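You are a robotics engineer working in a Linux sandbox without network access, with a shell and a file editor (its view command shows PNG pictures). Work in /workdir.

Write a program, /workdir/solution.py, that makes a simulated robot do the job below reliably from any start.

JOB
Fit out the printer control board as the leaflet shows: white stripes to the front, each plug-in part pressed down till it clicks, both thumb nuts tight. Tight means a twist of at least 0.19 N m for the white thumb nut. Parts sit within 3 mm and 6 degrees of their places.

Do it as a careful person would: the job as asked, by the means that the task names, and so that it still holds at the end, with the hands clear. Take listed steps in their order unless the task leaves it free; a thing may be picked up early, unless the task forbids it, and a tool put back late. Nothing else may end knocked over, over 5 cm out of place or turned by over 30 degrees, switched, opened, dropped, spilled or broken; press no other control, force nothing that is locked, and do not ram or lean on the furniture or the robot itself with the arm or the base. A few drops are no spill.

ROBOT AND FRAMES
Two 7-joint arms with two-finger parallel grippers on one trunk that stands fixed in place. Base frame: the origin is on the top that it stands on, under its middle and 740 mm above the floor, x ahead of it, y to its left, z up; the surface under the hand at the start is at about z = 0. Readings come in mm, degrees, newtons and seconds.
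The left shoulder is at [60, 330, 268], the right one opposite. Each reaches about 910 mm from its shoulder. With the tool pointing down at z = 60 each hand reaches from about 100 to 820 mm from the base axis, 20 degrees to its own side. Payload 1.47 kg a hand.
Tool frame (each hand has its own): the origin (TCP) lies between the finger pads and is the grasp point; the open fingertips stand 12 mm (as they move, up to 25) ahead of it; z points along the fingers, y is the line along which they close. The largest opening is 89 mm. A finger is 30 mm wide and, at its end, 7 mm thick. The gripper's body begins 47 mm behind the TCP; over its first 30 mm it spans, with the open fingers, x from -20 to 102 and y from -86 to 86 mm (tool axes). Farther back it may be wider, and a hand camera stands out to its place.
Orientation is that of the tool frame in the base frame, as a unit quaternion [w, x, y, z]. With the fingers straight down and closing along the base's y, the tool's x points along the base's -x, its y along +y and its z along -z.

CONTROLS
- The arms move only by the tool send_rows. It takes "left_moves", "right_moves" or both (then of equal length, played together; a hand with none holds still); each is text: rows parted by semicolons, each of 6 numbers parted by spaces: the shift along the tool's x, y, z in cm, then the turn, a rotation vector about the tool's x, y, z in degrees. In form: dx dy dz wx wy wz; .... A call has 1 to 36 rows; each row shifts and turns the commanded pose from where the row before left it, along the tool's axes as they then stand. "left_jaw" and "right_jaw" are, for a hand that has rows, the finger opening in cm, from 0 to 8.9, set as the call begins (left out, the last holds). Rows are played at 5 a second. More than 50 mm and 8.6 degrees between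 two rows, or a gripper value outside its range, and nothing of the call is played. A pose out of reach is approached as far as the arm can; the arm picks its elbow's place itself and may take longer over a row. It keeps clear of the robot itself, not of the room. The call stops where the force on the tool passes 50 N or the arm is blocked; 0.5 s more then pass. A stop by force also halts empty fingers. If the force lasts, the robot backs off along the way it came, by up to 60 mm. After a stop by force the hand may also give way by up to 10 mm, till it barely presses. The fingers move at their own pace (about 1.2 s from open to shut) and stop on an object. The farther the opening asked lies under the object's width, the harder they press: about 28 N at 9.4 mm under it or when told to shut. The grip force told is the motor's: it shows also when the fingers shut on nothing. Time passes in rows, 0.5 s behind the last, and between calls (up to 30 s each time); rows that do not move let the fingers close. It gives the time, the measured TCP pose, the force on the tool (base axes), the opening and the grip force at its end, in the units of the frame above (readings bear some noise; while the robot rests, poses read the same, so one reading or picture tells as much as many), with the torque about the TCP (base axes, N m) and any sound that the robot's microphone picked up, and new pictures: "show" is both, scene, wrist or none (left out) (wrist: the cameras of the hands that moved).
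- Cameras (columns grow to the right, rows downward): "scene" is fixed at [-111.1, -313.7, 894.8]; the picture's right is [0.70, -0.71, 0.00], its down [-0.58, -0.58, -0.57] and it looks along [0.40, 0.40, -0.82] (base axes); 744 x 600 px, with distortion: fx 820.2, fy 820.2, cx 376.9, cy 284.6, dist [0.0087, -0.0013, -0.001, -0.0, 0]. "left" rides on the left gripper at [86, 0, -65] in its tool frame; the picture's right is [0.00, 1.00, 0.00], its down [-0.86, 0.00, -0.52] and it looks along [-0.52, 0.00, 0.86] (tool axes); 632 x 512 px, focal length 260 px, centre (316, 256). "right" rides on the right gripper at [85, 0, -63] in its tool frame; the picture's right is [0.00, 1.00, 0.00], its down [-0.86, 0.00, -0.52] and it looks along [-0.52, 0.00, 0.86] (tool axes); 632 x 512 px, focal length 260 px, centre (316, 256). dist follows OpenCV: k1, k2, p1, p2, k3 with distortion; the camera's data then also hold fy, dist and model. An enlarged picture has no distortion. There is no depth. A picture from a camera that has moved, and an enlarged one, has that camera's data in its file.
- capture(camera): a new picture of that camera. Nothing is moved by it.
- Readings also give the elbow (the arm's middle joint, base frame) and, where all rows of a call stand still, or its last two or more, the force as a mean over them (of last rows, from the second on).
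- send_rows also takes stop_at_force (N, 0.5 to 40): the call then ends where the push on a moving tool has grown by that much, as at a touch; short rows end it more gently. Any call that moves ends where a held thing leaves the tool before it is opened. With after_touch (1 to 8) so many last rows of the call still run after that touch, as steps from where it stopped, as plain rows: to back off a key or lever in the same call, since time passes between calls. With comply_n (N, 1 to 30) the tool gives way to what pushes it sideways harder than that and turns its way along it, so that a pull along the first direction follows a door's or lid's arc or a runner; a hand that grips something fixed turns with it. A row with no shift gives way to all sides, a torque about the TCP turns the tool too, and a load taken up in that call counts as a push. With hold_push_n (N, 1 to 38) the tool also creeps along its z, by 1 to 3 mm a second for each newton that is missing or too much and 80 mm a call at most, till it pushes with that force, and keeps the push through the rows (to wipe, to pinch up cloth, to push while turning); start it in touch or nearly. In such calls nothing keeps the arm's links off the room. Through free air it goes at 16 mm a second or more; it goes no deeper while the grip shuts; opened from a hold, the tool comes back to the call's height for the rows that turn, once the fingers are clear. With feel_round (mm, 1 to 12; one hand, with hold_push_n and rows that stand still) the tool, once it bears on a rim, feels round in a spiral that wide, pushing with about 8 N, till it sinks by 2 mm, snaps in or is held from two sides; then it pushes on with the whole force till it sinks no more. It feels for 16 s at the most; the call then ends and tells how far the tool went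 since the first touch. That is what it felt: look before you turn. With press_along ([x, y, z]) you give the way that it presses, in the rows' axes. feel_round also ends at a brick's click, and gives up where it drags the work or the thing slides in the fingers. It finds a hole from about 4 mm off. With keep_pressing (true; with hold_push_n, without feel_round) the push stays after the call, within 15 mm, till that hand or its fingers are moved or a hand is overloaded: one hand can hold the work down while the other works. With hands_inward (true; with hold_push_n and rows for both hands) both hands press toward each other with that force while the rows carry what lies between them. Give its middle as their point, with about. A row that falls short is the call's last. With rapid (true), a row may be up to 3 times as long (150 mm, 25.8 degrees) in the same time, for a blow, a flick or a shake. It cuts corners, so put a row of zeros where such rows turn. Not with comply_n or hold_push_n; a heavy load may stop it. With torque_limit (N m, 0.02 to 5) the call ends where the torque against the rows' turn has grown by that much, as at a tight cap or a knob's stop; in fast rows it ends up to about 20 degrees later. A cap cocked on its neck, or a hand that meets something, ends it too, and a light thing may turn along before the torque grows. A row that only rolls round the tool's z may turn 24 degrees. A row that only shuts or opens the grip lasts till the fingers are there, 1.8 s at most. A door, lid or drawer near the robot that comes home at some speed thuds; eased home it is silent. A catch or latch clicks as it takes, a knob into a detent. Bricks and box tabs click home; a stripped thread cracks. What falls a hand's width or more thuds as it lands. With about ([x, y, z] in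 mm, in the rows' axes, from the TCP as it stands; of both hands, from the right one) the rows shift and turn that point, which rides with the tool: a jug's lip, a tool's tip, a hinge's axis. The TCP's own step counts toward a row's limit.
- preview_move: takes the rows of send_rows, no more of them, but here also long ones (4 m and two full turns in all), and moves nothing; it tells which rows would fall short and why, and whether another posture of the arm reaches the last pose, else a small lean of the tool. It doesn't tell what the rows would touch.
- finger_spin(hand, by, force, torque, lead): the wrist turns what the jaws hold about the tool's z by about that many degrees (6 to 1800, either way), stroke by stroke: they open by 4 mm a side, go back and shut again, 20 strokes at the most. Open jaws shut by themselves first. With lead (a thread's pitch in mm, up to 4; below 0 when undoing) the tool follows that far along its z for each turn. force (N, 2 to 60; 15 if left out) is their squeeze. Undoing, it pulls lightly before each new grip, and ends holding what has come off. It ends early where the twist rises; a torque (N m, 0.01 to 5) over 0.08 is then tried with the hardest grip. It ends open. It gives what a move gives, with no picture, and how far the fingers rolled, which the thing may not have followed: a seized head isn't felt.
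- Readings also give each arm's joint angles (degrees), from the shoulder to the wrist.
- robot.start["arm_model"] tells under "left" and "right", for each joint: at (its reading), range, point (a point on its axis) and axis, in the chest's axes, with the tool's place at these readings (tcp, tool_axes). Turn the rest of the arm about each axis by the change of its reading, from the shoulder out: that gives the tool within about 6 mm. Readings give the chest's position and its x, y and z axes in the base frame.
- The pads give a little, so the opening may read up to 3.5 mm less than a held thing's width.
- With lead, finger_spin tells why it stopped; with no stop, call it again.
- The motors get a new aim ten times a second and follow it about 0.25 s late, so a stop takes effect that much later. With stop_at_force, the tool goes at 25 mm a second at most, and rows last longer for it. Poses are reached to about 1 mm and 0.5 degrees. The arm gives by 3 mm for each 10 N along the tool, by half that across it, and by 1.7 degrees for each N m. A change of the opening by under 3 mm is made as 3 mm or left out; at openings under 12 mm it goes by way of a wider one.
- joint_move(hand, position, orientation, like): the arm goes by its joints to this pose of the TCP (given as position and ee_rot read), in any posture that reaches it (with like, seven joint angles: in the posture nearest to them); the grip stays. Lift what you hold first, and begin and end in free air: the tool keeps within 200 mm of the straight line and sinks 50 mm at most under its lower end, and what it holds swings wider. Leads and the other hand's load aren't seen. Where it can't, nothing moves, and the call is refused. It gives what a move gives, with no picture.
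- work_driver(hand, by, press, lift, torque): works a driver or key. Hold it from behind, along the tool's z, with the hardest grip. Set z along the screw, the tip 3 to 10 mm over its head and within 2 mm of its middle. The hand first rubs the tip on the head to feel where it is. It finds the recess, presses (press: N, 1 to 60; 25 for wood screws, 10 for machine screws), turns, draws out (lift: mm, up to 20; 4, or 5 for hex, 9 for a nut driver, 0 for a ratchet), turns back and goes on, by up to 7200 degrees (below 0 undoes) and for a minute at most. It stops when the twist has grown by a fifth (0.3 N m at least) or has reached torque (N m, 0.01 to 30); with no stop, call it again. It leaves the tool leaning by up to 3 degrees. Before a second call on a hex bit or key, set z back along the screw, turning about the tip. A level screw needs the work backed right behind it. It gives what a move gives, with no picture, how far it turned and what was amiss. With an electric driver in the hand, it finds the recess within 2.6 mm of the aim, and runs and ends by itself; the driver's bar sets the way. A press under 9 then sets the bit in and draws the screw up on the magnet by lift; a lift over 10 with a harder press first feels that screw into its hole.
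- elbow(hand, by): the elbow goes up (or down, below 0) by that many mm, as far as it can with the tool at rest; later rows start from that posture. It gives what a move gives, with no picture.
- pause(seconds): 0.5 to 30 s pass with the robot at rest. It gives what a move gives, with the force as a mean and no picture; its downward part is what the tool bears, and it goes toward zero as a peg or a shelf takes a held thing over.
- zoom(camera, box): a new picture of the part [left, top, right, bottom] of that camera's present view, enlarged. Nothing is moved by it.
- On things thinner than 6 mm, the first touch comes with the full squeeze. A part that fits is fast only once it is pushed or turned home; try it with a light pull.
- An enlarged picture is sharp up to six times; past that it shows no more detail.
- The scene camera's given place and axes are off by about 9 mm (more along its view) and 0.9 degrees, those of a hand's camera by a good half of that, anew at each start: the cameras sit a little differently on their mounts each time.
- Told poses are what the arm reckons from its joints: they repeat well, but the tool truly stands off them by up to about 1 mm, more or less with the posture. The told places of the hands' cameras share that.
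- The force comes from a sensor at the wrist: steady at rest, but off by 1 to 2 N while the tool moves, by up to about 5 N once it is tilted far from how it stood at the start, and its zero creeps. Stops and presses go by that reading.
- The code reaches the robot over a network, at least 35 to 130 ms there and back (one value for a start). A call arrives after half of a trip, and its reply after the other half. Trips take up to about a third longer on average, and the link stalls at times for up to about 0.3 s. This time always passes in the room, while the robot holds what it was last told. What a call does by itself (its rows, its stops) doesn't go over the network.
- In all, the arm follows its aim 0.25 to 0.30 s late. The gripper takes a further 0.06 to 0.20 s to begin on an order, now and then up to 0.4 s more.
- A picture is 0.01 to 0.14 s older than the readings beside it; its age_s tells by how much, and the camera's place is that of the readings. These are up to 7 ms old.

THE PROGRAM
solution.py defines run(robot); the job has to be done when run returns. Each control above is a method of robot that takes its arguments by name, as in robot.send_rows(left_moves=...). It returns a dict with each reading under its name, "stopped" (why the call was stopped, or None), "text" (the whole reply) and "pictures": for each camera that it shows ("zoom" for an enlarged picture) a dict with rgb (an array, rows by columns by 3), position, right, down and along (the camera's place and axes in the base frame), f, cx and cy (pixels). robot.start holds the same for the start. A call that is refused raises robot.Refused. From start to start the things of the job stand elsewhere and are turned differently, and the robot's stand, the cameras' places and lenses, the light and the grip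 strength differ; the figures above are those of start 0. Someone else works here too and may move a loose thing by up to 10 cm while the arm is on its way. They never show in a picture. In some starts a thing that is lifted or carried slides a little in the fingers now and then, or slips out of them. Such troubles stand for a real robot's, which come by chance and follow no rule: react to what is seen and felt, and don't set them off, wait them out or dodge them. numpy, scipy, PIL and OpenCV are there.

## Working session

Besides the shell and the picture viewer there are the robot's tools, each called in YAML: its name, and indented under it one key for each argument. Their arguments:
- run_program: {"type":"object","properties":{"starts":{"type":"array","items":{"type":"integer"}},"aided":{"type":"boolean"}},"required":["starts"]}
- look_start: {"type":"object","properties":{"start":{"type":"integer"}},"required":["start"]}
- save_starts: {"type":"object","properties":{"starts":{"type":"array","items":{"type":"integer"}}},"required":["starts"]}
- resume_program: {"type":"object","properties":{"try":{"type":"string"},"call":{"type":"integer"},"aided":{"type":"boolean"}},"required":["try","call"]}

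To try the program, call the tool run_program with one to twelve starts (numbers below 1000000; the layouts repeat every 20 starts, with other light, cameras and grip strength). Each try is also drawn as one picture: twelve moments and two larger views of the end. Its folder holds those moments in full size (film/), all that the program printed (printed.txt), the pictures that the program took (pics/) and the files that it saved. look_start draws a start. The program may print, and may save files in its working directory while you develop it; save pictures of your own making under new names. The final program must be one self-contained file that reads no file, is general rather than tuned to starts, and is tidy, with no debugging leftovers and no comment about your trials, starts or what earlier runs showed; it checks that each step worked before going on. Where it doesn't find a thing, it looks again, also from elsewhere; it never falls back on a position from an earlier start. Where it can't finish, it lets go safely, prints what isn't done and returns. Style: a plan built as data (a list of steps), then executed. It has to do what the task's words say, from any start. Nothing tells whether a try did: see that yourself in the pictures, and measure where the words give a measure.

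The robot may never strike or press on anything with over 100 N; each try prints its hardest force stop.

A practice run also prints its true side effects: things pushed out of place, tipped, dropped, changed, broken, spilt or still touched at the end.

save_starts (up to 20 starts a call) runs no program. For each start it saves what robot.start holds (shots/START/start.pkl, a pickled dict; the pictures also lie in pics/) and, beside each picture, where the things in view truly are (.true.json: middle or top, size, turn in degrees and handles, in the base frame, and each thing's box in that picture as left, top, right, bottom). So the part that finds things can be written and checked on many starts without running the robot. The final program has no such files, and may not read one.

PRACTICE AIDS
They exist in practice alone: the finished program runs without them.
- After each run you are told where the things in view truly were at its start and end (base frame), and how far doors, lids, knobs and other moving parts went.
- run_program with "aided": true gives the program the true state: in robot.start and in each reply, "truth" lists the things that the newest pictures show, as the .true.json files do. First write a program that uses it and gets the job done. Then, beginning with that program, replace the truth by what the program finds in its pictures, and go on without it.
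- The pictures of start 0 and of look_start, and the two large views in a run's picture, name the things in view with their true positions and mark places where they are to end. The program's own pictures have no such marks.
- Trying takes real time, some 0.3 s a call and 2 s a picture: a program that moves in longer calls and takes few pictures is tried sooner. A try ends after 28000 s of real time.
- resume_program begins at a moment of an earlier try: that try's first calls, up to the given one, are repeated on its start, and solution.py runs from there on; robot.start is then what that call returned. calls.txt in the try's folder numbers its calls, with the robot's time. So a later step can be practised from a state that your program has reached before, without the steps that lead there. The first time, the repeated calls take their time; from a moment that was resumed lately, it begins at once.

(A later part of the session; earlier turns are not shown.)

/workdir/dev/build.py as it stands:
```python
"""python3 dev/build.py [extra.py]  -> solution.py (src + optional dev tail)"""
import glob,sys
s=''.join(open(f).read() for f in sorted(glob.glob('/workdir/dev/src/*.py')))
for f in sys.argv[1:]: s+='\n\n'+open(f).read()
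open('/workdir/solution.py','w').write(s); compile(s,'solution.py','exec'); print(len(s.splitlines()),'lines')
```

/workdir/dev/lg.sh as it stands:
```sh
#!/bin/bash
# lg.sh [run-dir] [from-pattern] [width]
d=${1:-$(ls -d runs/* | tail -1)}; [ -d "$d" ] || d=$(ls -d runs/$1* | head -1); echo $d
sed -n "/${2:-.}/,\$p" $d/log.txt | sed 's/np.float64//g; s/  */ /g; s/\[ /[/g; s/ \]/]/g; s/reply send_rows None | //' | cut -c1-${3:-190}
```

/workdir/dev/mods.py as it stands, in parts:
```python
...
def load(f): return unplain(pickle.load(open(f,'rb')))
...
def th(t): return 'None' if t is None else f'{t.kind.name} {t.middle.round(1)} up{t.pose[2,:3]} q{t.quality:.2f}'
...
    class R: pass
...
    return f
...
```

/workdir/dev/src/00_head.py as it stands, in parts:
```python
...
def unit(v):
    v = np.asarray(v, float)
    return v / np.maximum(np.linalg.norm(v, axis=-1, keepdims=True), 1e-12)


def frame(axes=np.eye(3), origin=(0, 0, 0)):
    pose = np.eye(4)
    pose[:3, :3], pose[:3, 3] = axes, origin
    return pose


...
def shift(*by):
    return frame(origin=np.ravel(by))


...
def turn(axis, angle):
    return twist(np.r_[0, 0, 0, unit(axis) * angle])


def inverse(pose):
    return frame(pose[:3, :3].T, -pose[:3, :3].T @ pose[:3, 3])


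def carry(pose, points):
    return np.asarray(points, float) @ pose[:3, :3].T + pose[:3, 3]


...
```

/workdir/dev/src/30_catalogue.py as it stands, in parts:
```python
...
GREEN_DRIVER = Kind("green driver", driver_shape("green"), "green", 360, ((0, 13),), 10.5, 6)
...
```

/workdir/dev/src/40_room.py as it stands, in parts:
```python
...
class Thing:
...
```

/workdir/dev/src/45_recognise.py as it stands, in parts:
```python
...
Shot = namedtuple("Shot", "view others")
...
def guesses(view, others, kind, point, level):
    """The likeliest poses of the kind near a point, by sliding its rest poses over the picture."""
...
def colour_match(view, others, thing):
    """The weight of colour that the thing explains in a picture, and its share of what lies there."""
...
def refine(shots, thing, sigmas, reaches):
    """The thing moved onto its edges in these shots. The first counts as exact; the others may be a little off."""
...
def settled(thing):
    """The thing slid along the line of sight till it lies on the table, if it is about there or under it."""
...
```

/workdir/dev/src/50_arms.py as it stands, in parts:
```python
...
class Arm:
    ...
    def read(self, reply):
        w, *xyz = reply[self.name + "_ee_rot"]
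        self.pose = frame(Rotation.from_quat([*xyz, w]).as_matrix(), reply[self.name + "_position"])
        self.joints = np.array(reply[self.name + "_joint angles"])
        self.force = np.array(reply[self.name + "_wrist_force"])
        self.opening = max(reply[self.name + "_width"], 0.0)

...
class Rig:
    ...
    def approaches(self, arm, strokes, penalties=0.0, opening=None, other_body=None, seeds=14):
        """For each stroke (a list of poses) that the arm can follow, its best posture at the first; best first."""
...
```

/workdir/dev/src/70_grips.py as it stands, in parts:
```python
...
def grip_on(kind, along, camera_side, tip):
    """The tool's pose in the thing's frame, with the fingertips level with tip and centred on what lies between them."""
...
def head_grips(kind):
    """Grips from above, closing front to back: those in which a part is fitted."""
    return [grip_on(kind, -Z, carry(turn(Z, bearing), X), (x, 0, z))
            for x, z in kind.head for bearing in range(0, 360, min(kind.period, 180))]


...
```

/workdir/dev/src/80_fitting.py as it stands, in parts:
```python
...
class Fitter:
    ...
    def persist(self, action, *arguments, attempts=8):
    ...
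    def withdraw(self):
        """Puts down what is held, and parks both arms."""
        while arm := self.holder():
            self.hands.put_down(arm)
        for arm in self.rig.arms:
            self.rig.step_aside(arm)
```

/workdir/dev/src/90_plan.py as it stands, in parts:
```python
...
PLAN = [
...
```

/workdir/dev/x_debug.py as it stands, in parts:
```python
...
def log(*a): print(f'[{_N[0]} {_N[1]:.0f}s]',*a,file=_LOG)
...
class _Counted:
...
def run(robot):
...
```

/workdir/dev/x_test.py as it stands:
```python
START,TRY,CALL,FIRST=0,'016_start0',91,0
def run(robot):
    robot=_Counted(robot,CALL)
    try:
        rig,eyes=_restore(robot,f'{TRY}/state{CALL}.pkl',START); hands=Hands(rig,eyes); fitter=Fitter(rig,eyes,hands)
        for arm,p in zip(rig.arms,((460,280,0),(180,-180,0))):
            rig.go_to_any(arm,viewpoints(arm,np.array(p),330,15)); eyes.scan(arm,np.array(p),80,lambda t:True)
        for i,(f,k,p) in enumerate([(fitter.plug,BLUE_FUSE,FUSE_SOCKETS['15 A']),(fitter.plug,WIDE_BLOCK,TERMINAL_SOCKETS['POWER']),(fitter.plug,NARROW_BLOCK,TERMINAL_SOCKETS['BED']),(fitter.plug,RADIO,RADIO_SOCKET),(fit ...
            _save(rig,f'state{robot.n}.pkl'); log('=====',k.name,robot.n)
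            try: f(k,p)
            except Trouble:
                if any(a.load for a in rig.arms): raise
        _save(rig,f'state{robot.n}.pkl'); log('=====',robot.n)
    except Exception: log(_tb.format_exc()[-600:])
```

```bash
# ---------------------------------------------------------------- the plan

Step = namedtuple("Step", "action kind label place")
PLAN = [
    *(Step(Fitter.plug, GREEN_DRIVER, name, DRIVER_SOCKETS[name]) for name in ("X", "Y", "Z")),
    *(Step(Fitter.plug, PURPLE_DRIVER, name, DRIVER_SOCKETS[name]) for name in ("E0", "E1")),
    Step(Fitter.plug, RED_FUSE, "10 A", FUSE_SOCKETS["10 A"]),
    Step(Fitter.plug, BLUE_FUSE, "15 A", FUSE_SOCKETS["15 A"]),
    Step(Fitter.plug, WIDE_BLOCK, "POWER", TERMINAL_SOCKETS["POWER"]),
    Step(Fitter.plug, NARROW_BLOCK, "BED", TERMINAL_SOCKETS["BED"]),
    Step(Fitter.plug, RADIO, "its socket", RADIO_SOCKET),
    Step(Fitter.lay, BRIDGE, "the studs", np.mean(list(STUDS.values()), axis=0)),
    *(Step(Fitter.screw, NUT, name, place) for name, place in STUDS.items()),
]


def run(robot):
    fitter, to_do = Fitter(robot), list(PLAN)
    try:
        fitter.persist(fitter.lookout.calibrate, attempts=2)
        fitter.persist(fitter.lookout.survey, attempts=3)
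        while to_do:
            step = to_do[0]
            mark(fitter, len(PLAN) - len(to_do))  # dev
            fitter.persist(step.action, fitter, step.kind, sum(later.kind is step.kind for later in to_do), step.place)
            to_do.pop(0)
        mark(fitter, len(PLAN))  # dev
    except (Trouble, robot.Refused) as trouble:
        print(f"Stopped: {trouble}.")
    try:
        fitter.persist(fitter.withdraw, attempts=3)
    except (Trouble, robot.Refused) as trouble:
        print(f"The arms are not parked: {trouble}.")
    print("Not done: " + "; ".join(f"{step.kind.name} to {step.label}" for step in to_do) if to_do else "The board is fitted out.")
E
cat > dev/x_debug.py <<'E'
import pickle as _pk, time as _tm, os as _os, traceback as _tb
np.set_printoptions(precision=2,suppress=True,linewidth=200)
_LOG=open('log.txt','w',buffering=1); _N=[0,0.0,0]; _os.makedirs('dump',exist_ok=True)
def log(*a): print(f'[{_N[0]} {_N[1]:.0f}s]',*a,file=_LOG)
def _plain(o):
    if isinstance(o,View): return ('View',cv2.imencode('.jpg',np.clip(o.rgb*.8+.5,0,255).astype('u1'),[cv2.IMWRITE_JPEG_QUALITY,97,cv2.IMWRITE_JPEG_SAMPLING_FACTOR,cv2.IMWRITE_JPEG_SAMPLING_FACTOR_444])[1],o.focal,o.centre,o.tool,o.pose)
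    if isinstance(o,Kind): return ('Kind',o.name)
    if isinstance(o,Thing): return ('Thing',o.kind.name,o.pose,o.quality,o.fixed)
    if isinstance(o,Shape):
        for k in (*KINDS,BOARD):
            if k.shape is o: return ('ShapeOf',k.name)
        return ('Shape',[tuple(s) for s in o.solids])
    if isinstance(o,(list,tuple)): return [_plain(x) for x in o]
    if isinstance(o,dict): return {k:_plain(v) for k,v in o.items()}
    return o
def dump(tag,*o):
    _N[2]+=1; n=f'{_N[2]:03d}_{tag}'; _pk.dump(_plain(o),open(f'dump/{n}.pkl','wb')); return n[:3]
def _th(t): return 'None' if t is None else f'{t.kind.name} {t.middle.round(1)} up{t.pose[2,:3]} q{t.quality:.2f}'
_recognise=recognise
def recognise(shots,kinds,point,*a):
    t=_recognise(shots,kinds,point,*a); log('  rec',dump('rec',shots[0][0],t,shots[0][1],kinds,point,a,shots[1:]),len(shots),point[:2].round(),'->',_th(t)); return t
_init=Trouble.__init__
def _tinit(self,*a): _init(self,*a); log('TROUBLE',*a)
Trouble.__init__=_tinit
def _unplain(o):
    KN={k.name:k for k in (*KINDS,BOARD)}
    if isinstance(o,tuple) and o[0]=='Thing': return Thing(KN[o[1]],o[2],o[3],fixed=o[4])
    if isinstance(o,list): return [_unplain(x) for x in o]
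    return o
def _save(rig,name):
    _pk.dump((np.packbits(rig.room.unseen),_plain(rig.room.things),[a.mount for a in rig.arms],[a.gains for a in rig.arms],[_plain(a.load) for a in rig.arms],[a.aim for a in rig.arms],[a.joints for a in rig.arms]),open(name,'wb'))
def mark(fitter,i):
    _save(fitter.rig,f'state{i}.pkl'); log('=====',i,PLAN[i].kind.name if i<len(PLAN) else 'END','cpu',round(_tm.process_time()),'real',round(_tm.time()-_T0))
_T0=_tm.time()
def _restore(robot,name):
    now=robot.start; d=name.split('/')[0]; robot.start=_pk.load(open(f'/workdir/runs/{d}/start.pkl','rb')); _pk.dump(robot.start,open('start.pkl','wb')); fitter=Fitter(robot); rig=fitter.rig
    u,things,m,g,l,aims,*_=_pk.load(open('/workdir/runs/'+name,'rb'))
    rig.room.unseen=np.unpackbits(u)[:rig.room.unseen.size].reshape(rig.room.unseen.shape)>0; rig.room.things[:]=_unplain(things); fitter.lookout.board=rig.room.things[0]
    for i,a in enumerate(rig.arms): a.read(now); a.mount=m[i]; a.gains=g[i]; a.load=_unplain(l[i]); a.aim=aims[i]
    return fitter
class _Counted:
    def __init__(s,robot,n=0): s.r=robot; _N[0]=n; s.start=robot.start; s.Refused=robot.Refused
    def __getattr__(s,k):
        def f(**a):
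            _N[0]+=1
            try: r=getattr(s.r,k)(**a)
            except s.Refused as e: log('REFUSED',k,str(e)[:200]); raise
            _N[1]=r.get('clock',_N[1])
            if k not in ('zoom','capture'):
                extra=[l for l in r['text'].split('\n') if l and not l.startswith(('left_','right_','chest','clock','left joints allow','right joints allow'))]
                if extra or r['stopped']: log('    reply',k,r['stopped'],'|',' / '.join(extra)[:400])
            return r
        return f
_run=run
def run(robot):
    _pk.dump(robot.start,open('start.pkl','wb'))
    try: _run(_Counted(robot))
    except Exception: log('CRASH',_tb.format_exc()[-900:]); print('CRASH')
E
cat > dev/x_survey.py <<'E'
def run(robot):
    _pk.dump(robot.start,open('start.pkl','wb'))
    f=Fitter(_Counted(robot)); rig=f.rig; eyes=f.lookout
    try:
        eyes.calibrate(); eyes.survey(); mark(f,0)
        a=rig.arms[1]
        if rig.go_to_any(a,viewpoints(a,eyes.board.pose[:3,3]+[270,0,130],430,55,(0,))): dump('leaflet',rig.zoom(a,eyes.board.pose[:3,3]+[[200,-190,0],[200,190,0],[340,-190,266],[340,190,266]]))
    except Exception: log('CRASH',_tb.format_exc()[-900:]); print('CRASH')
E
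python3 - <<'E'
p='/workdir/dev/mods.py'; s=open(p).read()
s=s.replace("        if o[0]=='Shape': return","        if o[0]=='ShapeOf': return KN[o[1]].shape\n        if o[0]=='Shape': return")
a=s.index('def room_of'); b=s.index('def room_map')
s=s[:a]+'''def room_of(d,i=0):
    u,things,m,*_=pickle.load(open(d+f'/state{i}.pkl','rb')); r=Room(); r.unseen=np.unpackbits(u)[:r.unseen.size].reshape(r.unseen.shape)>0; r.things=unplain(things); return r,m
'''+s[b:]
a=s.index('def rig_of'); b=s.index('def why')
s=s[:a]+'''def fitter_of(d,i=0):
    class R: pass
    R.start=pickle.load(open(d+'/start.pkl','rb')); f=Fitter(R); rig=f.rig
    u,things,m,g,l,aims,joints=pickle.load(open(d+f'/state{i}.pkl','rb'))
    rig.room.unseen=np.unpackbits(u)[:rig.room.unseen.size].reshape(rig.room.unseen.shape)>0; rig.room.things[:]=unplain(things); f.lookout.board=rig.room.things[0]
    for i,a in enumerate(rig.arms): a.mount=m[i]; a.load=unplain(l[i]); a.aim=a.pose=aims[i]; a.joints=joints[i]
    return f
'''+s[b:]
open(p,'w').write(s)
E
sed -i '/log("REFUSED"/d; s/except self.robot.Refused as refusal:/except self.robot.Refused:/' dev/src/50_arms.py
python3 dev/build.py dev/x_debug.py dev/x_survey.py && python3 -c "
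import sys; sys.path.insert(0,'dev')
from mods import *
for k in KINDS[:-1]: print(k.name,len(head_grips(k)),len(foot_grips(k)),[np.round(g[1:],1) for g in head_grips(k)[:3]])
"; df -h /workdir | tail -1; du -sh runs; head -5 runs/017_start0/calls.txt | cut -c1-200
```

```text
1988 lines
green driver 2 110 [array([13.3, 96.8]), array([13.3, 96.8])]
purple driver 2 110 [array([13.3, 96.8]), array([13.3, 96.8])]
red fuse 2 116 [array([  5.2, 113. ]), array([  5.2, 113. ])]
blue fuse 2 116 [array([  5.2, 113. ]), array([  5.2, 113. ])]
wide terminal block 2 158 [array([ 12.5, 167.2]), array([ 12.5, 167.2])]
narrow terminal block 2 154 [array([12.5, 90.4]), array([12.5, 90.4])]
radio module 4 32 [array([25.4, 43.1]), array([25.4, 43.1]), array([17.9, 52.4])]
fan bridge 8 0 [array([ 39.8, 180.9]), array([ 39.8, 180.9]), array([ 39.8, 115.5])]
thumb nut 24 88 [array([27. , 99.5]), array([27. , 99.5]), array([27. , 99.5])]
/dev/vda        252G  2.3G   79G   3% /
774M	runs
1 1.3 s send_rows
2 1.4 s capture
3 2.6 s send_rows
4 2.6 s capture
5 2.7 s capture
```

```bash
cd /workdir && python3 dev/build.py dev/x_debug.py
```

```text
1978 lines
```

run_program:
  starts: [0]

```text
start 0: the program ran to its end; ended at 246 s after 229 calls; force stops 0; side effects: none; picture: runs/018_start0/film.png
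truly, at the start (base frame, mm): orange fan bridge middle [482.0, -112.0, 8.0], turned 99.0 degrees; green motor driver middle [220.0, 358.0, 7.0], turned 115.0 degrees; green motor driver middle [475.0, 210.0, 7.0], turned -136.0 degrees; green motor driver middle [197.0, 116.0, 7.0], turned 124.0 degrees; purple motor driver middle [229.0, 268.0, 7.0], turned 44.0 degrees; purple motor driver middle [331.0, 261.0, 7.0], turned 2.0 degrees; blue radio module middle [461.0, 280.0, 7.0], turned -16.0 degrees; red fuse middle [232.0, -41.0, 3.0], turned -88.0 degrees; blue fuse middle [180.0, -181.0, 3.0], turned -35.0 degrees; wide terminal block middle [350.0, -211.0, 6.0], turned -106.0 degrees; narrow terminal block middle [289.0, 41.0, 6.0], turned 67.0 degrees; white thumb nut middle [474.0, 41.0, 8.0], turned -113.0 degrees; white thumb nut middle [372.0, -80.0, 8.0], turned -63.0 degrees; white plug holder middle [290.0, -120.0, 5.0], turned -90.0 degrees; clogged drive shaft middle [305.0, -330.0, 39.0], turned -90.0 degrees; orange shaft holder middle [305.0, -330.0, 8.0], turned -90.0 degrees
truly, at the end (base frame, mm): orange fan bridge middle [482.0, -112.0, 8.0], turned 99.0 degrees; green motor driver middle [220.0, 358.0, 7.0], turned 115.0 degrees; green motor driver middle [375.0, 136.0, 27.0], turned -90.0 degrees; green motor driver middle [169.0, 125.0, 11.0], turned -135.0 degrees; purple motor driver middle [229.0, 268.0, 7.0], turned 44.0 degrees; purple motor driver middle [331.0, 261.0, 7.0], turned 2.0 degrees; blue radio module middle [461.0, 280.0, 7.0], turned -16.0 degrees; red fuse middle [232.0, -41.0, 3.0], turned -88.0 degrees; blue fuse middle [180.0, -181.0, 3.0], turned -35.0 degrees; wide terminal block middle [350.0, -211.0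, 6.0], turned -106.0 degrees; narrow terminal block middle [289.0, 41.0, 6.0], turned 67.0 degrees; white thumb nut middle [474.0, 41.0, 8.0], turned -113.0 degrees; white thumb nut middle [372.0, -80.0, 8.0], turned -63.0 degrees; teal filament spool middle [365.0, 435.0, 84.0], turned 0.0 degrees; black thumb nut middle [290.0, -438.0, 64.0], turned -90.0 degrees; small white gear middle [331.0, -500.0, 67.0], turned 0.0 degrees
Stopped: the left arm's moves were refused.
Not done: green driver to Y; green driver to Z; purple driver to E0; purple driver to E1; red fuse to 10 A; blue fuse to 15 A; wide terminal block to POWER; narrow terminal block to BED; radio module to its socket; fan bridge to the studs; thumb nut to left stud; thumb nut to right stud
```

```bash
cd /workdir && dev/lg.sh 018 "===== 0" 200 | head -70
```

```text
runs/018_start0
[98 89s] ===== 0 green driver cpu 27 real 77
[105 98s] rec 041 2 [219. 358.] -> narrow terminal block [220.4 362.9 11.7] up[-0. -0. 1.] q0.28
[105 98s] rec 042 1 [219. 358.] -> narrow terminal block [220.3 362.9 11.6] up[-0. -0. 1.] q0.09
[105 98s] TROUBLE the green driver does not lie where and as it did
[113 110s] rec 043 2 [219. 358.] -> green driver [222. 358.9 7.3] up[-0.98 0. -0.2] q0.47
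[113 110s] rec 044 1 [219. 358.] -> green driver [220.5 358.4 8.9] up[0.96 0.18 -0.2] q0.60
[114 110s] rec 045 1 [370. 494.] -> None
[115 110s] rec 046 1 [284. 538.] -> red fuse [289. 534.2 9.5] up[-1. 0. -0.] q0.09
[116 110s] rec 047 1 [327. 538.] -> red fuse [327.8 536.7 2.6] up[-0. 1. -0.] q0.16
[117 110s] rec 048 1 [370. 538.] -> red fuse [376. 539.8 6.8] up[0.29 0.94 -0.17] q0.07
[122 119s] rec 049 2 [475. 210.] -> green driver [475.6 209.8 7.3] up[0.98 -0. -0.2] q0.62
[122 119s] rec 050 1 [475. 210.] -> green driver [475.6 209.8 7.3] up[0.98 -0. -0.2] q0.50
[122 119s] pick left [18.14 0. -5. 127.28 0. -127.28] [20.3 34.2] 6
[125 126s] closed 20.4 [-0.6 -0.1 0.4] [-0.19 0.23 0.25 0.25 -0.03 -0.06]
[127 127s] load 051 [-0.11 0. 0.05 0. 0.32 0.] [-0.07] 0.87
[127 127s] meet 4.0 [300. -36.78 91.38] [-0. -0.54 -0.84] 4.1 1
[135 136s] load 052 [-0.11 0. 0.19 0. 0.02 -0.] [-0.07] [-0.5 0.07 0.27] 0.73
[138 141s] closed 13.6 13.3 [0.6 -0.2 0.] [-0.7 -0.1 0.2] [-0.08 -0.12 -0.05 0.14 0.07 -0.15]
[142 143s] load 053 [0.18 0. -0.09 -0. -0.33 0.] [0.16] [-0.56 0.05 -0.26] 0.85
[149 154s] load 054 [-0.13 0. -0.04 0. 0.21 -0.] [0.15] [-0.05 -0.37 -0.02] 0.91
[150 155s] above [-0.28 0.22 8.64 0.09 0.2 -0.16]
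[151 156s] in? [-0.47 0.43 3.33 0.25 0.2 -0.16] [0.1 -0.1 0.]
[159 163s] heard: snap
[159 163s] pressed [-3.5 -4.7 21.4]
[160 163s] left at [-0.45 0.31 0.62 0.65 0.93 -0.16] [2.7 3.7 7.5]
[163 167s] in place 055 [-0.33 0.38 1.08 0.1 0.49 -0.16] 0.772020725388601
[163 167s] ===== 1 green driver cpu 36 real 125
[169 173s] rec 056 2 [197. 115.] -> green driver [197.8 115.9 7.3] up[0.98 0. -0.2] q0.54
[169 173s] rec 057 1 [197. 115.] -> green driver [197.7 115.9 7.3] up[0.98 0. -0.2] q0.54
[169 173s] pick right [22.86 0. -11.04 109.58 -0. -142.8] [20.3 11.] 6
[172 180s] closed 20.4 [0. -0.3 0.2] [0.18 0.15 0.1 -0.04 0.03 -0.16]
[174 181s] load 058 [-0.19 -0. 0.02 -0. 0.29 0.] [0.05] 0.9
[174 181s] TROUBLE the hands find no place to meet
[175 183s] TROUBLE the hands find no place to meet
[176 185s] TROUBLE the hands find no place to meet
[177 187s] meet 6.8 [230. -30.04 96.04] [0. 0.65 -0.76] 4.1 0
[180 191s] REFUSED joint_move it found no way there; nothing moved
[190 206s] load 059 [0.01 0. 0.01 -0. 0.22 0.] [0.05] [0.1 -0.49 0.07] 0.89
[193 210s] closed 13.6 13.3 [0.6 -0.3 0.3] [-0.1 -0.7 -0.1] [0.25 -0.2 0.06 0.16 0.17 0.07]
[197 213s] load 060 [-0.11 -0. -0.28 -0. 0.09 0.] [0.35] [0.18 0.27 0.27] 0.82
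[202 221s] REFUSED joint_move it found no way there; nothing moved
[203 221s] REFUSED joint_move it found no way there; nothing moved
[204 221s] REFUSED joint_move it found no way there; nothing moved
[204 221s] TROUBLE the left arm's moves were refused
[206 223s] REFUSED joint_move it found no way there; nothing moved
[207 223s] REFUSED joint_move it found no way there; nothing moved
[208 223s] REFUSED joint_move it found no way there; nothing moved
[208 223s] TROUBLE the left arm's moves were refused
[210 225s] REFUSED joint_move it found no way there; nothing moved
[211 225s] REFUSED joint_move it found no way there; nothing moved
[212 225s] REFUSED joint_move it found no way there; nothing moved
[212 225s] TROUBLE the left arm's moves were refused
[214 227s] REFUSED joint_move it found no way there; nothing moved
[215 227s] REFUSED joint_move it found no way there; nothing moved
[216 227s] REFUSED joint_move it found no way there; nothing moved
[216 227s] TROUBLE the left arm's moves were refused
[218 228s] REFUSED joint_move it found no way there; nothing moved
[219 228s] REFUSED joint_move it found no way there; nothing moved
[220 228s] REFUSED joint_move it found no way there; nothing moved
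[220 228s] TROUBLE the left arm's moves were refused
[221 230s] put down left [170. 125. 0.3]
[224 238s] reply send_rows stopped in row 10 (left hand): the force on the tool changed by as much as was asked; the commanded pose now lies on the row's line, as far along as the tool got | stopped i
```

```bash
cd /workdir && python3 dev/show.py 018_start0 41 43 44 49 56 55 && sed -n 197,204p runs/018_start0/calls.txt; ls runs/018_start0 runs/018_start0/film; dev/lg.sh 018 "put down" 200 | tail -8
```

```text
197 215.6 s joint_move
198 217.3 s joint_move
199 219.1 s joint_move
200 221.2 s joint_move
201 222.9 s pause
202 224.8 s pause
203 226.6 s pause
204 228.4 s pause
runs/018_start0:
calls.txt
dump
film
film.png
log.txt
pics
printed.txt
solution.py
start.pkl
state0.pkl
state1.pkl

runs/018_start0/film:
00_0s.png
01_17s.png
02_36s.png
03_54s.png
04_73s.png
05_90s.png
06_109s.png
07_130s.png
08_154s.png
09_181s.png
10_213s.png
11_246s.png
runs/018_start0
[221 230s] put down left [170. 125. 0.3]
[224 238s] reply send_rows stopped in row 10 (left hand): the force on the tool changed by as much as was asked; the commanded pose now lies on the row's line, as far along as the tool got | stopped i
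```

View /workdir/view/a.png

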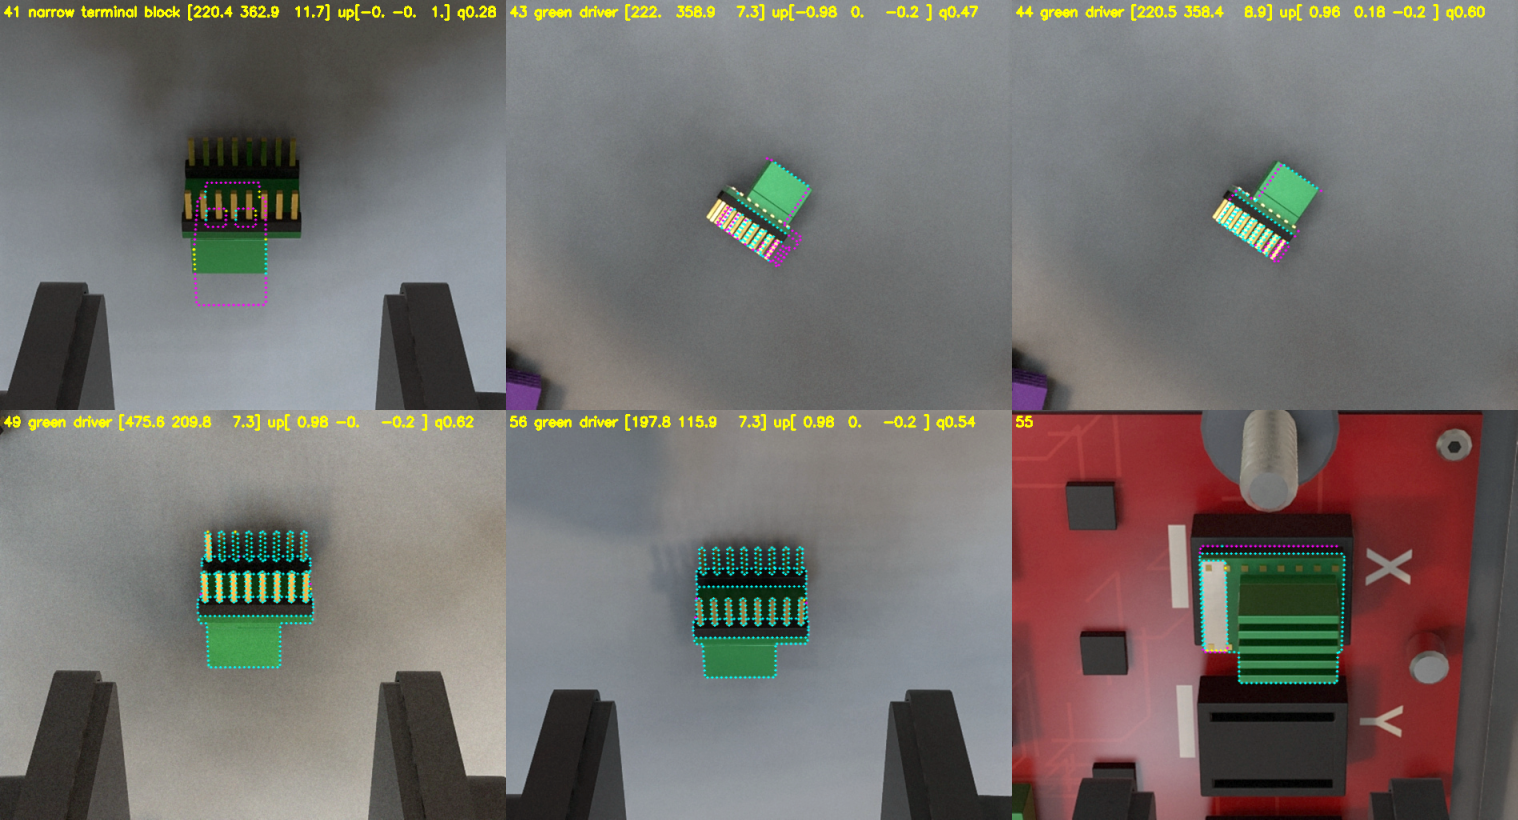

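```bash
cd /workdir && cat > dev/t3.py <<'E'
import sys; sys.path.insert(0,'dev')
from mods import *
d=sys.argv[1]
for n in sys.argv[2:]:
    o=load(glob.glob(f'runs/{d}/dump/{int(n):03d}_*')[0]); shots=[Shot(o[0],[tuple(x) for x in o[2]])]+[Shot(v,[tuple(x) for x in ot]) for v,ot in o[6]]
    print(n,th(o[1]))
    for kind in o[3]:
        for sc,g in sorted(guesses(*shots[0],kind,o[4],0),key=lambda g:-g[0])[:4]:
            size=kind.shape.radius
            t=settled(refine(shots,g,(5,5,2.5,150/size,150/size,12),(size/14+1.5,2,1.2,.7,.5)))
            print('  ',round(sc),th(g)[:60],'->',th(t)[len(kind.name):],round(t.weight),[np.round(colour_match(*s,t),2) for s in shots])
E
python3 dev/t3.py 018_start0 41 44 | sed 's/  */ /g; s/array//g'
```

```text
41 narrow terminal block [220.4 362.9 11.7] up[-0. -0. 1.] q0.28
 18 green driver [216.7 370.5 11.2] up[0. 0. 1.] q1.00 -> [215.8 372.5 12.6] up[-0.04 -0.13 0.99] q0.00 0 [([0., 0.]), ([0., 0.])]
 15 green driver [219.6 367.7 8.7] up[ 0. 0.91 -0.42] q1.00 -> [219.1 366.7 8.7] up[-0. 0.91 -0.42] q0.08 56 [([0., 0.]), ([167.74, 0.28])]
 -18 green driver [216.3 364.1 11.2] up[0. 0. 1.] q1.00 -> [217. 363.5 11.2] up[-0. -0. 1.] q0.07 156 [([0., 0.]), ([306.95, 0.52])]
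 -19 green driver [216.1 368.1 11.2] up[0. 0. 1.] q1.00 -> [216.8 367. 13. ] up[ 0.41 -0. 0.91] q0.11 67 [([91.52, 0.2 ]), ([87.22, 0.15])]
 -3 wide terminal block [219. 358.3 12.6] up[ 0.88 -0.26 0.41 -> [218.9 354.8 12.6] up[ 0.88 -0.26 0.41] q0.03 38 [([0., 0.]), ([58.33, 0.1 ])]
 -27 wide terminal block [222.3 362. 12.6] up[-0.88 -0.26 0.41 -> [222.5 362.9 12.6] up[-0.88 -0.26 0.41] q0.03 74 [([0., 0.]), ([133.79, 0.24])]
 -84 wide terminal block [222.9 353.3 11. ] up[1. 0. 0.] q1.00 -> [225.3 352.6 11.8] up[0.99 0.02 0.15] q0.00 0 [([0., 0.]), ([0., 0.])]
 -85 wide terminal block [222.9 353.3 11. ] up[-1. 0. 0.] q1.0 -> [224.3 351.7 12.2] up[-0.98 0.13 0.15] q0.00 0 [([0., 0.]), ([0., 0.])]
 33 narrow terminal block [220.4 364.5 11.6] up[0. 0. 1.] q1.00 -> [220.4 362.9 11.7] up[-0. -0. 1.] q0.28 184 [([22.45, 0.07]), ([295.01, 0.57])]
 24 narrow terminal block [219.1 367.5 11.7] up[ 0. 0.05 -1. -> [219.1 366.3 12.9] up[-0.15 -0.13 -0.98] q0.16 157 [([1.87, 0.01]), ([328.18, 0.67])]
 24 narrow terminal block [220.4 364.5 11.6] up[0. 0. 1.] q1.00 -> [221.1 363. 12.5] up[-0.08 0.15 0.99] q0.18 178 [([0., 0.]), ([357.17, 0.67])]
 20 narrow terminal block [219.8 365.9 11.7] up[ 0. 0.05 -1. -> [219.1 365. 11.7] up[-0. 0.05 -1. ] q0.10 167 [([18.68, 0.06]), ([334.88, 0.75])]
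44 green driver [220.5 358.4 8.9] up[ 0.96 0.18 -0.2 ] q0.60
 581 green driver [220.2 357.7 7.3] up[ 0.98 0. -0.2 ] q1.00 -> [220.6 358.4 8.9] up[ 0.96 0.18 -0.2 ] q0.61 536 [([531.67, 0.67])]
 500 green driver [223. 359.5 7.3] up[-0.98 0. -0.2 ] q1.00 -> [222. 358.8 7.3] up[-0.98 0. -0.2 ] q0.49 499 [([495.4 , 0.62])]
 466 green driver [220.5 359.3 9.9] up[ 0. -1. -0.1] q1.00 -> [219.5 358.5 11.2] up[-0.07 -0.98 -0.19] q0.37 499 [([496.99, 0.69])]
 426 green driver [219.7 361.4 11.2] up[0. 0. 1.] q1.00 -> [220.1 360.8 13.5] up[-0.08 -0.22 0.97] q0.26 370 [([362.69, 0.52])]
 414 wide terminal block [217.7 361. 11. ] up[-1. 0. 0.] q1.0 -> [216.6 362.5 11. ] up[-1. -0. 0.] q0.08 287 [([268.48, 0.48])]
 405 wide terminal block [217.5 361. 11.7] up[ 0. 0.05 -1. -> [214.5 360.9 12.4] up[-0.06 -0.05 -1. ] q0.44 283 [([283.32, 0.51])]
 402 wide terminal block [215.5 360.4 11. ] up[-1. 0. 0.] q1.0 -> [213.8 361.2 11. ] up[-1. -0. -0.] q0.07 266 [([273.22, 0.5 ])]
 382 wide terminal block [219. 360.2 11. ] up[-1. 0. 0.] q1.0 -> [218.8 360.1 11. ] up[-1. 0. -0.] q0.11 321 [([317.03, 0.58])]
 462 narrow terminal block [218.9 362.9 11.7] up[ 0. 0.05 -1. -> [218.8 362.5 11.7] up[-0. 0.05 -1. ] q0.18 423 [([425.14, 0.84])]
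 453 narrow terminal block [218.9 362.9 11.7] up[ 0. 0.05 -1. -> [218.8 362.9 11.7] up[ 0. 0.05 -1. ] q0.38 429 [([404.42, 0.81])]
 420 narrow terminal block [218.9 362.9 11.7] up[ 0. 0.05 -1. -> [218.2 363.7 12.5] up[-0.03 -0.17 -0.99] q0.18 321 [([320.82, 0.67])]
 417 narrow terminal block [218.3 361.8 11.7] up[ 0. 0.05 -1. -> [219.1 362.8 11.7] up[ 0. 0.05 -1. ] q0.26 377 [([402.44, 0.8 ])]
```

```bash
cd /workdir && python3 - <<'E'
p='dev/x_debug.py'; s=open(p).read()
s=s.replace("""            except s.Refused as e: log('REFUSED',k,str(e)[:200]); raise
""","""            except s.Refused as e:
                _N[0]-=1; h=a.get('hand'); o={'left':'right','right':'left'}.get(h); R=lambda v:np.round(v).astype(int)
                log('REFUSED',k,str(e)[:60],*((h,R(s.last[h+'_joint angles']),R(a['like']),R(s.last[h+'_position']),R(a['position']),'other',R(s.last[o+'_joint angles'])) if k=='joint_move' else ())); raise
            if 'left_position' in r: s.last=r
""").replace("s.start=robot.start; s.Refused","s.last=s.start=robot.start; s.Refused")
s+='''def _resume(robot,TRY,STEP,CALL,only=None):
    try:
        robot=_Counted(robot,CALL); fitter=_restore(robot,f'{TRY}/state{STEP}.pkl')
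        for i in only or range(STEP,len(PLAN)):
            step=PLAN[i]; mark(fitter,i); fitter.persist(step.action,fitter,step.kind,sum(l.kind is step.kind for l in PLAN[i:]),step.place,attempts=4)
        mark(fitter,i+1); fitter.withdraw(); print('ok')
    except Exception: log('CRASH',_tb.format_exc()[-700:]); print('stopped')
'''
open(p,'w').write(s)
E
cat > dev/res.sh <<'E'
#!/bin/bash
# res.sh NNN_startS STEP [only-list]  -> builds a resuming solution, prints the call number
c=$(grep -m1 "===== $2 " runs/$1/log.txt | sed 's/^\[\([0-9]*\) .*/\1/')
echo "def run(robot): _resume(robot,'$1',$2,$c,${3:-None})" > dev/x_test.py
python3 dev/build.py dev/x_debug.py dev/x_test.py; echo "try $1 call $c"
E
chmod +x dev/res.sh; dev/res.sh 018_start0 1 "[1]"
```

```text
1991 lines
try 018_start0 call 163
```

resume_program:
  try: "018_start0"
  call: 163

```text
start 0: the program ran to its end; ended at 242 s after 53 calls; force stops 0; side effects: none; picture: runs/019_start0/film.png
truly, at the start (base frame, mm): orange fan bridge middle [482.0, -112.0, 8.0], turned 99.0 degrees; green motor driver middle [220.0, 358.0, 7.0], turned 115.0 degrees; green motor driver middle [475.0, 210.0, 7.0], turned -136.0 degrees; green motor driver middle [197.0, 116.0, 7.0], turned 124.0 degrees; purple motor driver middle [229.0, 268.0, 7.0], turned 44.0 degrees; purple motor driver middle [331.0, 261.0, 7.0], turned 2.0 degrees; blue radio module middle [461.0, 280.0, 7.0], turned -16.0 degrees; red fuse middle [232.0, -41.0, 3.0], turned -88.0 degrees; blue fuse middle [180.0, -181.0, 3.0], turned -35.0 degrees; wide terminal block middle [350.0, -211.0, 6.0], turned -106.0 degrees; narrow terminal block middle [289.0, 41.0, 6.0], turned 67.0 degrees; white thumb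 nut middle [474.0, 41.0, 8.0], turned -113.0 degrees; white thumb nut middle [372.0, -80.0, 8.0], turned -63.0 degrees; white plug holder middle [290.0, -120.0, 5.0], turned -90.0 degrees; clogged drive shaft middle [305.0, -330.0, 39.0], turned -90.0 degrees; orange shaft holder middle [305.0, -330.0, 8.0], turned -90.0 degrees
truly, at the end (base frame, mm): orange fan bridge middle [482.0, -112.0, 8.0], turned 99.0 degrees; green motor driver middle [220.0, 358.0, 7.0], turned 115.0 degrees; green motor driver middle [375.0, 136.0, 27.0], turned -90.0 degrees; green motor driver middle [375.0, 108.0, 27.0], turned -90.0 degrees; purple motor driver middle [229.0, 268.0, 7.0], turned 44.0 degrees; purple motor driver middle [331.0, 261.0, 7.0], turned 2.0 degrees; blue radio module middle [461.0, 280.0, 7.0], turned -16.0 degrees; red fuse middle [232.0, -41.0, 3.0], turned -88.0 degrees; blue fuse middle [180.0, -181.0, 3.0], turned -35.0 degrees; wide terminal block middle [350.0, -211.0, 6.0], turned -106.0 degrees; narrow terminal block middle [289.0, 41.0, 6.0], turned 67.0 degrees; white thumb nut middle [474.0, 41.0, 8.0], turned -113.0 degrees; white thumb nut middle [372.0, -80.0, 8.0], turned -63.0 degrees; teal filament spool middle [365.0, 435.0, 84.0], turned 0.0 degrees; black thumb nut middle [290.0, -438.0, 64.0], turned -90.0 degrees; small white gear middle [331.0, -500.0, 67.0], turned 0.0 degrees
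ok
```

```bash
cd /workdir && dev/lg.sh 019 . 230 | head -40; python3 -c "
import pickle
s=pickle.load(open('shots/0/start.pkl','rb')); print(s['arm_model']['left']['range'], s['arm_model']['right']['range']); print(s['text'][-900:])"
```

```text
runs/019_start0
[163 0s] ===== 1 green driver cpu 1 real 59
[169 174s] rec 001 1 [197. 115.] -> green driver [197.7 115.4 7.3] up[0.98 0. -0.2] q0.68
[169 174s] pick right [22.86 0. -11.04 109.58 -0. -142.8] [20.3 11.] 6
[172 179s] closed 20.4 [0. -0.4 0.] [-0.2 -0.2 0.22 -0.03 0.03 0.24]
[174 182s] load 002 [0.05 -0. 0.21 0. 0.27 0.] [-0.01] 0.9
[174 182s] TROUBLE the hands find no place to meet
[175 184s] meet 4.3 [230. 30.25 95.89] [0. 0.65 -0.76] 6.5 1
[176 186s] POSTURE [82.9 -1.7 -19.6 135.5 -31. 27.4 68.1] [94.18 -2.01 -30.95 135.67 -31.83 27.52 68.67]
[187 205s] load 003 [-0.32 -0. 0.45 0. 0.05 -0.] [-0.02] [0.58 0.16 0.04] 0.9
[190 210s] closed 13.6 13.3 [0.1 -0.2 0.3] [0.1 -0.1 -0.2] [0.15 -0.36 0.08 -0.01 -0.04 0.08]
[194 213s] load 004 [0.23 -0. -0.76 -0. -0.03 -0.] [-0.09] [-0.26 -0. 0.46] 0.8
[204 230s] load 005 [-0.06 -0. -0.09 -0. -0.24 -0.] [-0.05] [-0.03 -0.28 -0.2] 0.98
[205 231s] above [-0.13 0.07 8.63 0.12 -0.06 -0.04]
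[206 232s] in? [-0.12 0.27 2.93 0.12 -0.06 -0.04] [0.1 -0.1 0.2]
[211 236s] heard: snap
[211 236s] pressed [-4.2 4.6 18.]
[212 237s] left at [-0.3 0.1 1.02 0.61 -0.39 0.04] [2.5 -0.3 4.]
[215 240s] in place 006 [-0.56 0.08 1.05 0.21 0.49 -0.22] 0.7700534759358288
[215 240s] ===== 2 green driver cpu 6 real 100
[[-175.0, 175.0], [-116.0, 118.0], [-175.0, 175.0], [-3.0, 181.0], [-175.0, 175.0], [-95.0, 178.0], [-175.0, 175.0]] [[-175.0, 175.0], [-116.0, 118.0], [-175.0, 175.0], [-3.0, 181.0], [-175.0, 175.0], [-95.0, 178.0], [-175.0, 175.0]]
clock: 0.0
left_position: [353.3, 168.0, 326.8]
left_ee_rot: [0.002, -0.001, 1.0, 0.0]
left_wrist_force: [0.0, 0.0, 0.0]
left_ft_torque: [0.0, 0.0, 0.0]
left_width: 88.8
left_grasp_force: 0.0
left_joint angles: [64.0, -32.3, -26.2, 126.8, -13.9, 82.8, -136.8]
left_elbow: [29.0, 444.9, 541.0]
right_position: [430.6, -169.3, 295.4]
right_ee_rot: [0.0, 0.0, 1.0, 0.0]
right_wrist_force: [0.0, 0.0, 0.0]
right_ft_torque: [0.0, 0.0, 0.0]
right_width: 88.8
right_grasp_force: 0.0
right_joint angles: [82.5, -24.3, -49.6, 120.2, -18.8, 76.8, -140.1]
right_elbow: [87.9, -424.0, 549.1]
chest position: [0.0, 0.1, 268.1]
chest axes: [[1.0, 0.0004, 0.0], [-0.0004, 1.0, 0.0], [0.0, 0.0, 1.0]]
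```

View /workdir/runs/018_start0/film/10_213s.png

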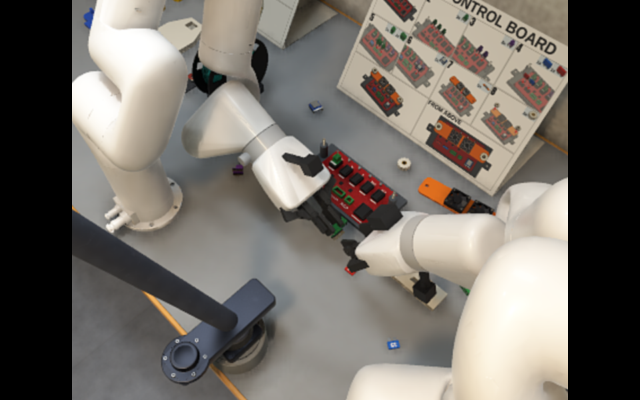

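```bash
cd /workdir && cat > dev/t4.py <<'E'
import sys; sys.path.insert(0,'dev')
from mods import *
f=fitter_of('runs/018_start0',0); rig=f.rig; room=rig.room
for a in rig.arms: a.joints=a.zero.copy()
for gi in (0,1):
  giver,taker=rig.arms[gi],rig.arms[1-gi]
  for slope in (0,30):
    lean=turn(np.cross(Z,X),slope); g=grip_on(GREEN_DRIVER,carry(lean,-X),carry(lean,-Z),X*-3+Z*10.5+carry(lean,-Z)*15.5)
    giver.load=Thing(GREEN_DRIVER,inverse(g.tool)); giver.opening=20; taker.load=None
    hold=g.tool; to_giver=-hold[:3,2]; toward=unit(Z-to_giver); up=unit(Z+to_giver); axes=frame(np.array([np.cross(toward,up),toward,up])); side=np.sign(taker.points[0,1])
    P=list(itertools.product((200,280,360),(-80,0,80),(-45,-20,0,20,45),(-20,0,20),(-15,0,15)))
    parts=[shift(x,y,110)@turn(Z,90-90*side+yaw)@turn(X,tilt)@turn(Y,roll*side)@axes@shift(-GREEN_DRIVER.shape.middle) for x,y,yaw,tilt,roll in P]
    t0=time.time()
    A={a.choice:a for a in rig.approaches(giver,[[p@hold,p@hold@shift(0,0,-45)] for p in parts],other_body=taker.column,seeds=6)}
    B=[{a.choice:a for a in rig.approaches(taker,[[p@h.tool@shift(0,0,-45),p@h.tool] for p in parts],0,28,giver.column,seeds=6)} for h in head_grips(GREEN_DRIVER)]
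    print(giver.name,'gives, slope',slope,len(P),len(A),[len(b) for b in B],round(time.time()-t0,1),'s')
    for k,b in enumerate(B):
        for c,i in sorted((A[i].cost+b[i].cost,i) for i in A if i in b)[:3]: print('  ',k,P[i],round(A[i].cost,1),round(b[i].cost,1),A[i].posture.round().astype(int),b[i].posture.round().astype(int))
E
python3 dev/t4.py | sed 's/  */ /g'
```

```text
left gives, slope 0 405 203 [231, 235] 2.9 s
 0 (360, 80, 0, -20, 15) 2.7 1.3 [ 31 -7 -6 146 38 47 94] [ 39 9 -15 140 89 66 -131]
 0 (360, 80, -20, -20, 15) 2.4 1.6 [ 38 0 -14 137 31 58 81] [ 70 -3 -35 154 118 48 -138]
 0 (360, 80, 0, -20, 0) 2.7 1.5 [ 47 -15 -17 155 35 31 90] [ 51 1 -21 149 103 54 -147]
 1 (360, 80, -45, 0, -15) 2.2 1.7 [ 29 8 -16 135 52 67 18] [ 67 -8 -8 148 -99 21 -82]
 1 (360, 80, -20, -20, 15) 2.4 1.8 [ 38 0 -14 137 31 58 81] [ 55 -3 -20 154 118 49 42]
 1 (280, 80, -20, 0, 15) 2.6 2.1 [ 49 -6 -32 151 48 62 60] [ 124 -32 -90 149 -118 -7 -98]
left gives, slope 30 405 147 [157, 139] 2.8 s
 0 (360, 80, 0, -20, 15) 2.9 2.5 [ 66 -11 -48 152 53 43 77] [ 34 19 -16 142 100 82 -146]
 0 (360, 80, -20, -20, 15) 3.2 2.2 [ 26 3 -11 139 47 62 64] [ 63 10 -34 159 130 77 -152]
 0 (280, 80, 0, -20, 15) 4.1 1.7 [ 32 -23 -8 166 60 44 77] [ 43 11 -19 156 105 80 -151]
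 1 (360, 80, -20, 0, 0) 4.2 2.0 [ 17 10 -11 140 65 72 30] [ 61 -9 -15 153 138 29 24]
 1 (360, 80, -20, 0, 15) 4.4 1.8 [ 20 15 -14 134 59 78 45] [ 46 21 -23 153 -60 -64 -150]
 1 (360, -80, 0, 0, 0) 5.1 1.6 [ 44 9 -7 143 108 47 32] [ 22 -11 -20 157 71 61 38]
right gives, slope 0 405 224 [237, 240] 2.9 s
 0 (280, 80, -45, -20, 0) 2.0 1.5 [ 145 -36 -81 145 -79 41 -103] [ 14 14 -8 130 46 90 -154]
 0 (360, -80, 0, -20, 15) 2.8 1.2 [ 40 -8 -16 147 37 47 95] [ 34 10 -10 139 88 65 -130]
 0 (360, -80, 20, -20, 15) 2.6 1.5 [ 38 0 -15 137 31 58 81] [ 48 -2 -14 153 117 49 -137]
 1 (360, 80, -45, 0, -15) 3.2 1.1 [ 66 3 -10 142 -115 20 -66] [ 30 3 -21 133 46 73 22]
 1 (360, -80, 0, -20, 15) 2.8 1.5 [ 40 -8 -16 147 37 47 95] [ 35 10 -12 139 89 65 50]
 1 (360, -80, 0, -20, 0) 2.8 1.6 [ 46 -15 -17 155 35 31 90] [ 60 2 -30 148 103 55 33]
right gives, slope 30 405 142 [179, 157] 2.9 s
 0 (360, -80, 0, -20, 15) 2.9 1.7 [ 41 -8 -23 151 58 47 73] [ 31 20 -12 141 99 81 -146]
 0 (360, -80, 0, 0, 15) 3.5 1.2 [101 -37 -94 154 46 34 64] [ 38 5 -10 142 89 56 -123]
 0 (360, -80, 0, 0, 0) 3.9 1.4 [ 46 -1 -37 155 83 59 30] [ 48 -1 -15 147 99 47 -141]
 1 (360, -80, 0, 0, 15) 3.5 1.5 [101 -37 -94 154 46 34 64] [ 42 5 -14 142 89 57 57]
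 1 (360, -80, 0, 0, -15) 4.3 1.7 [ 55 -6 -44 160 93 52 11] [ 56 -5 -19 151 113 40 17]
 1 (280, -80, 20, 0, 15) 3.5 2.8 [103 -31 -95 154 36 51 62] [ 45 -17 7 163 133 35 46]
```

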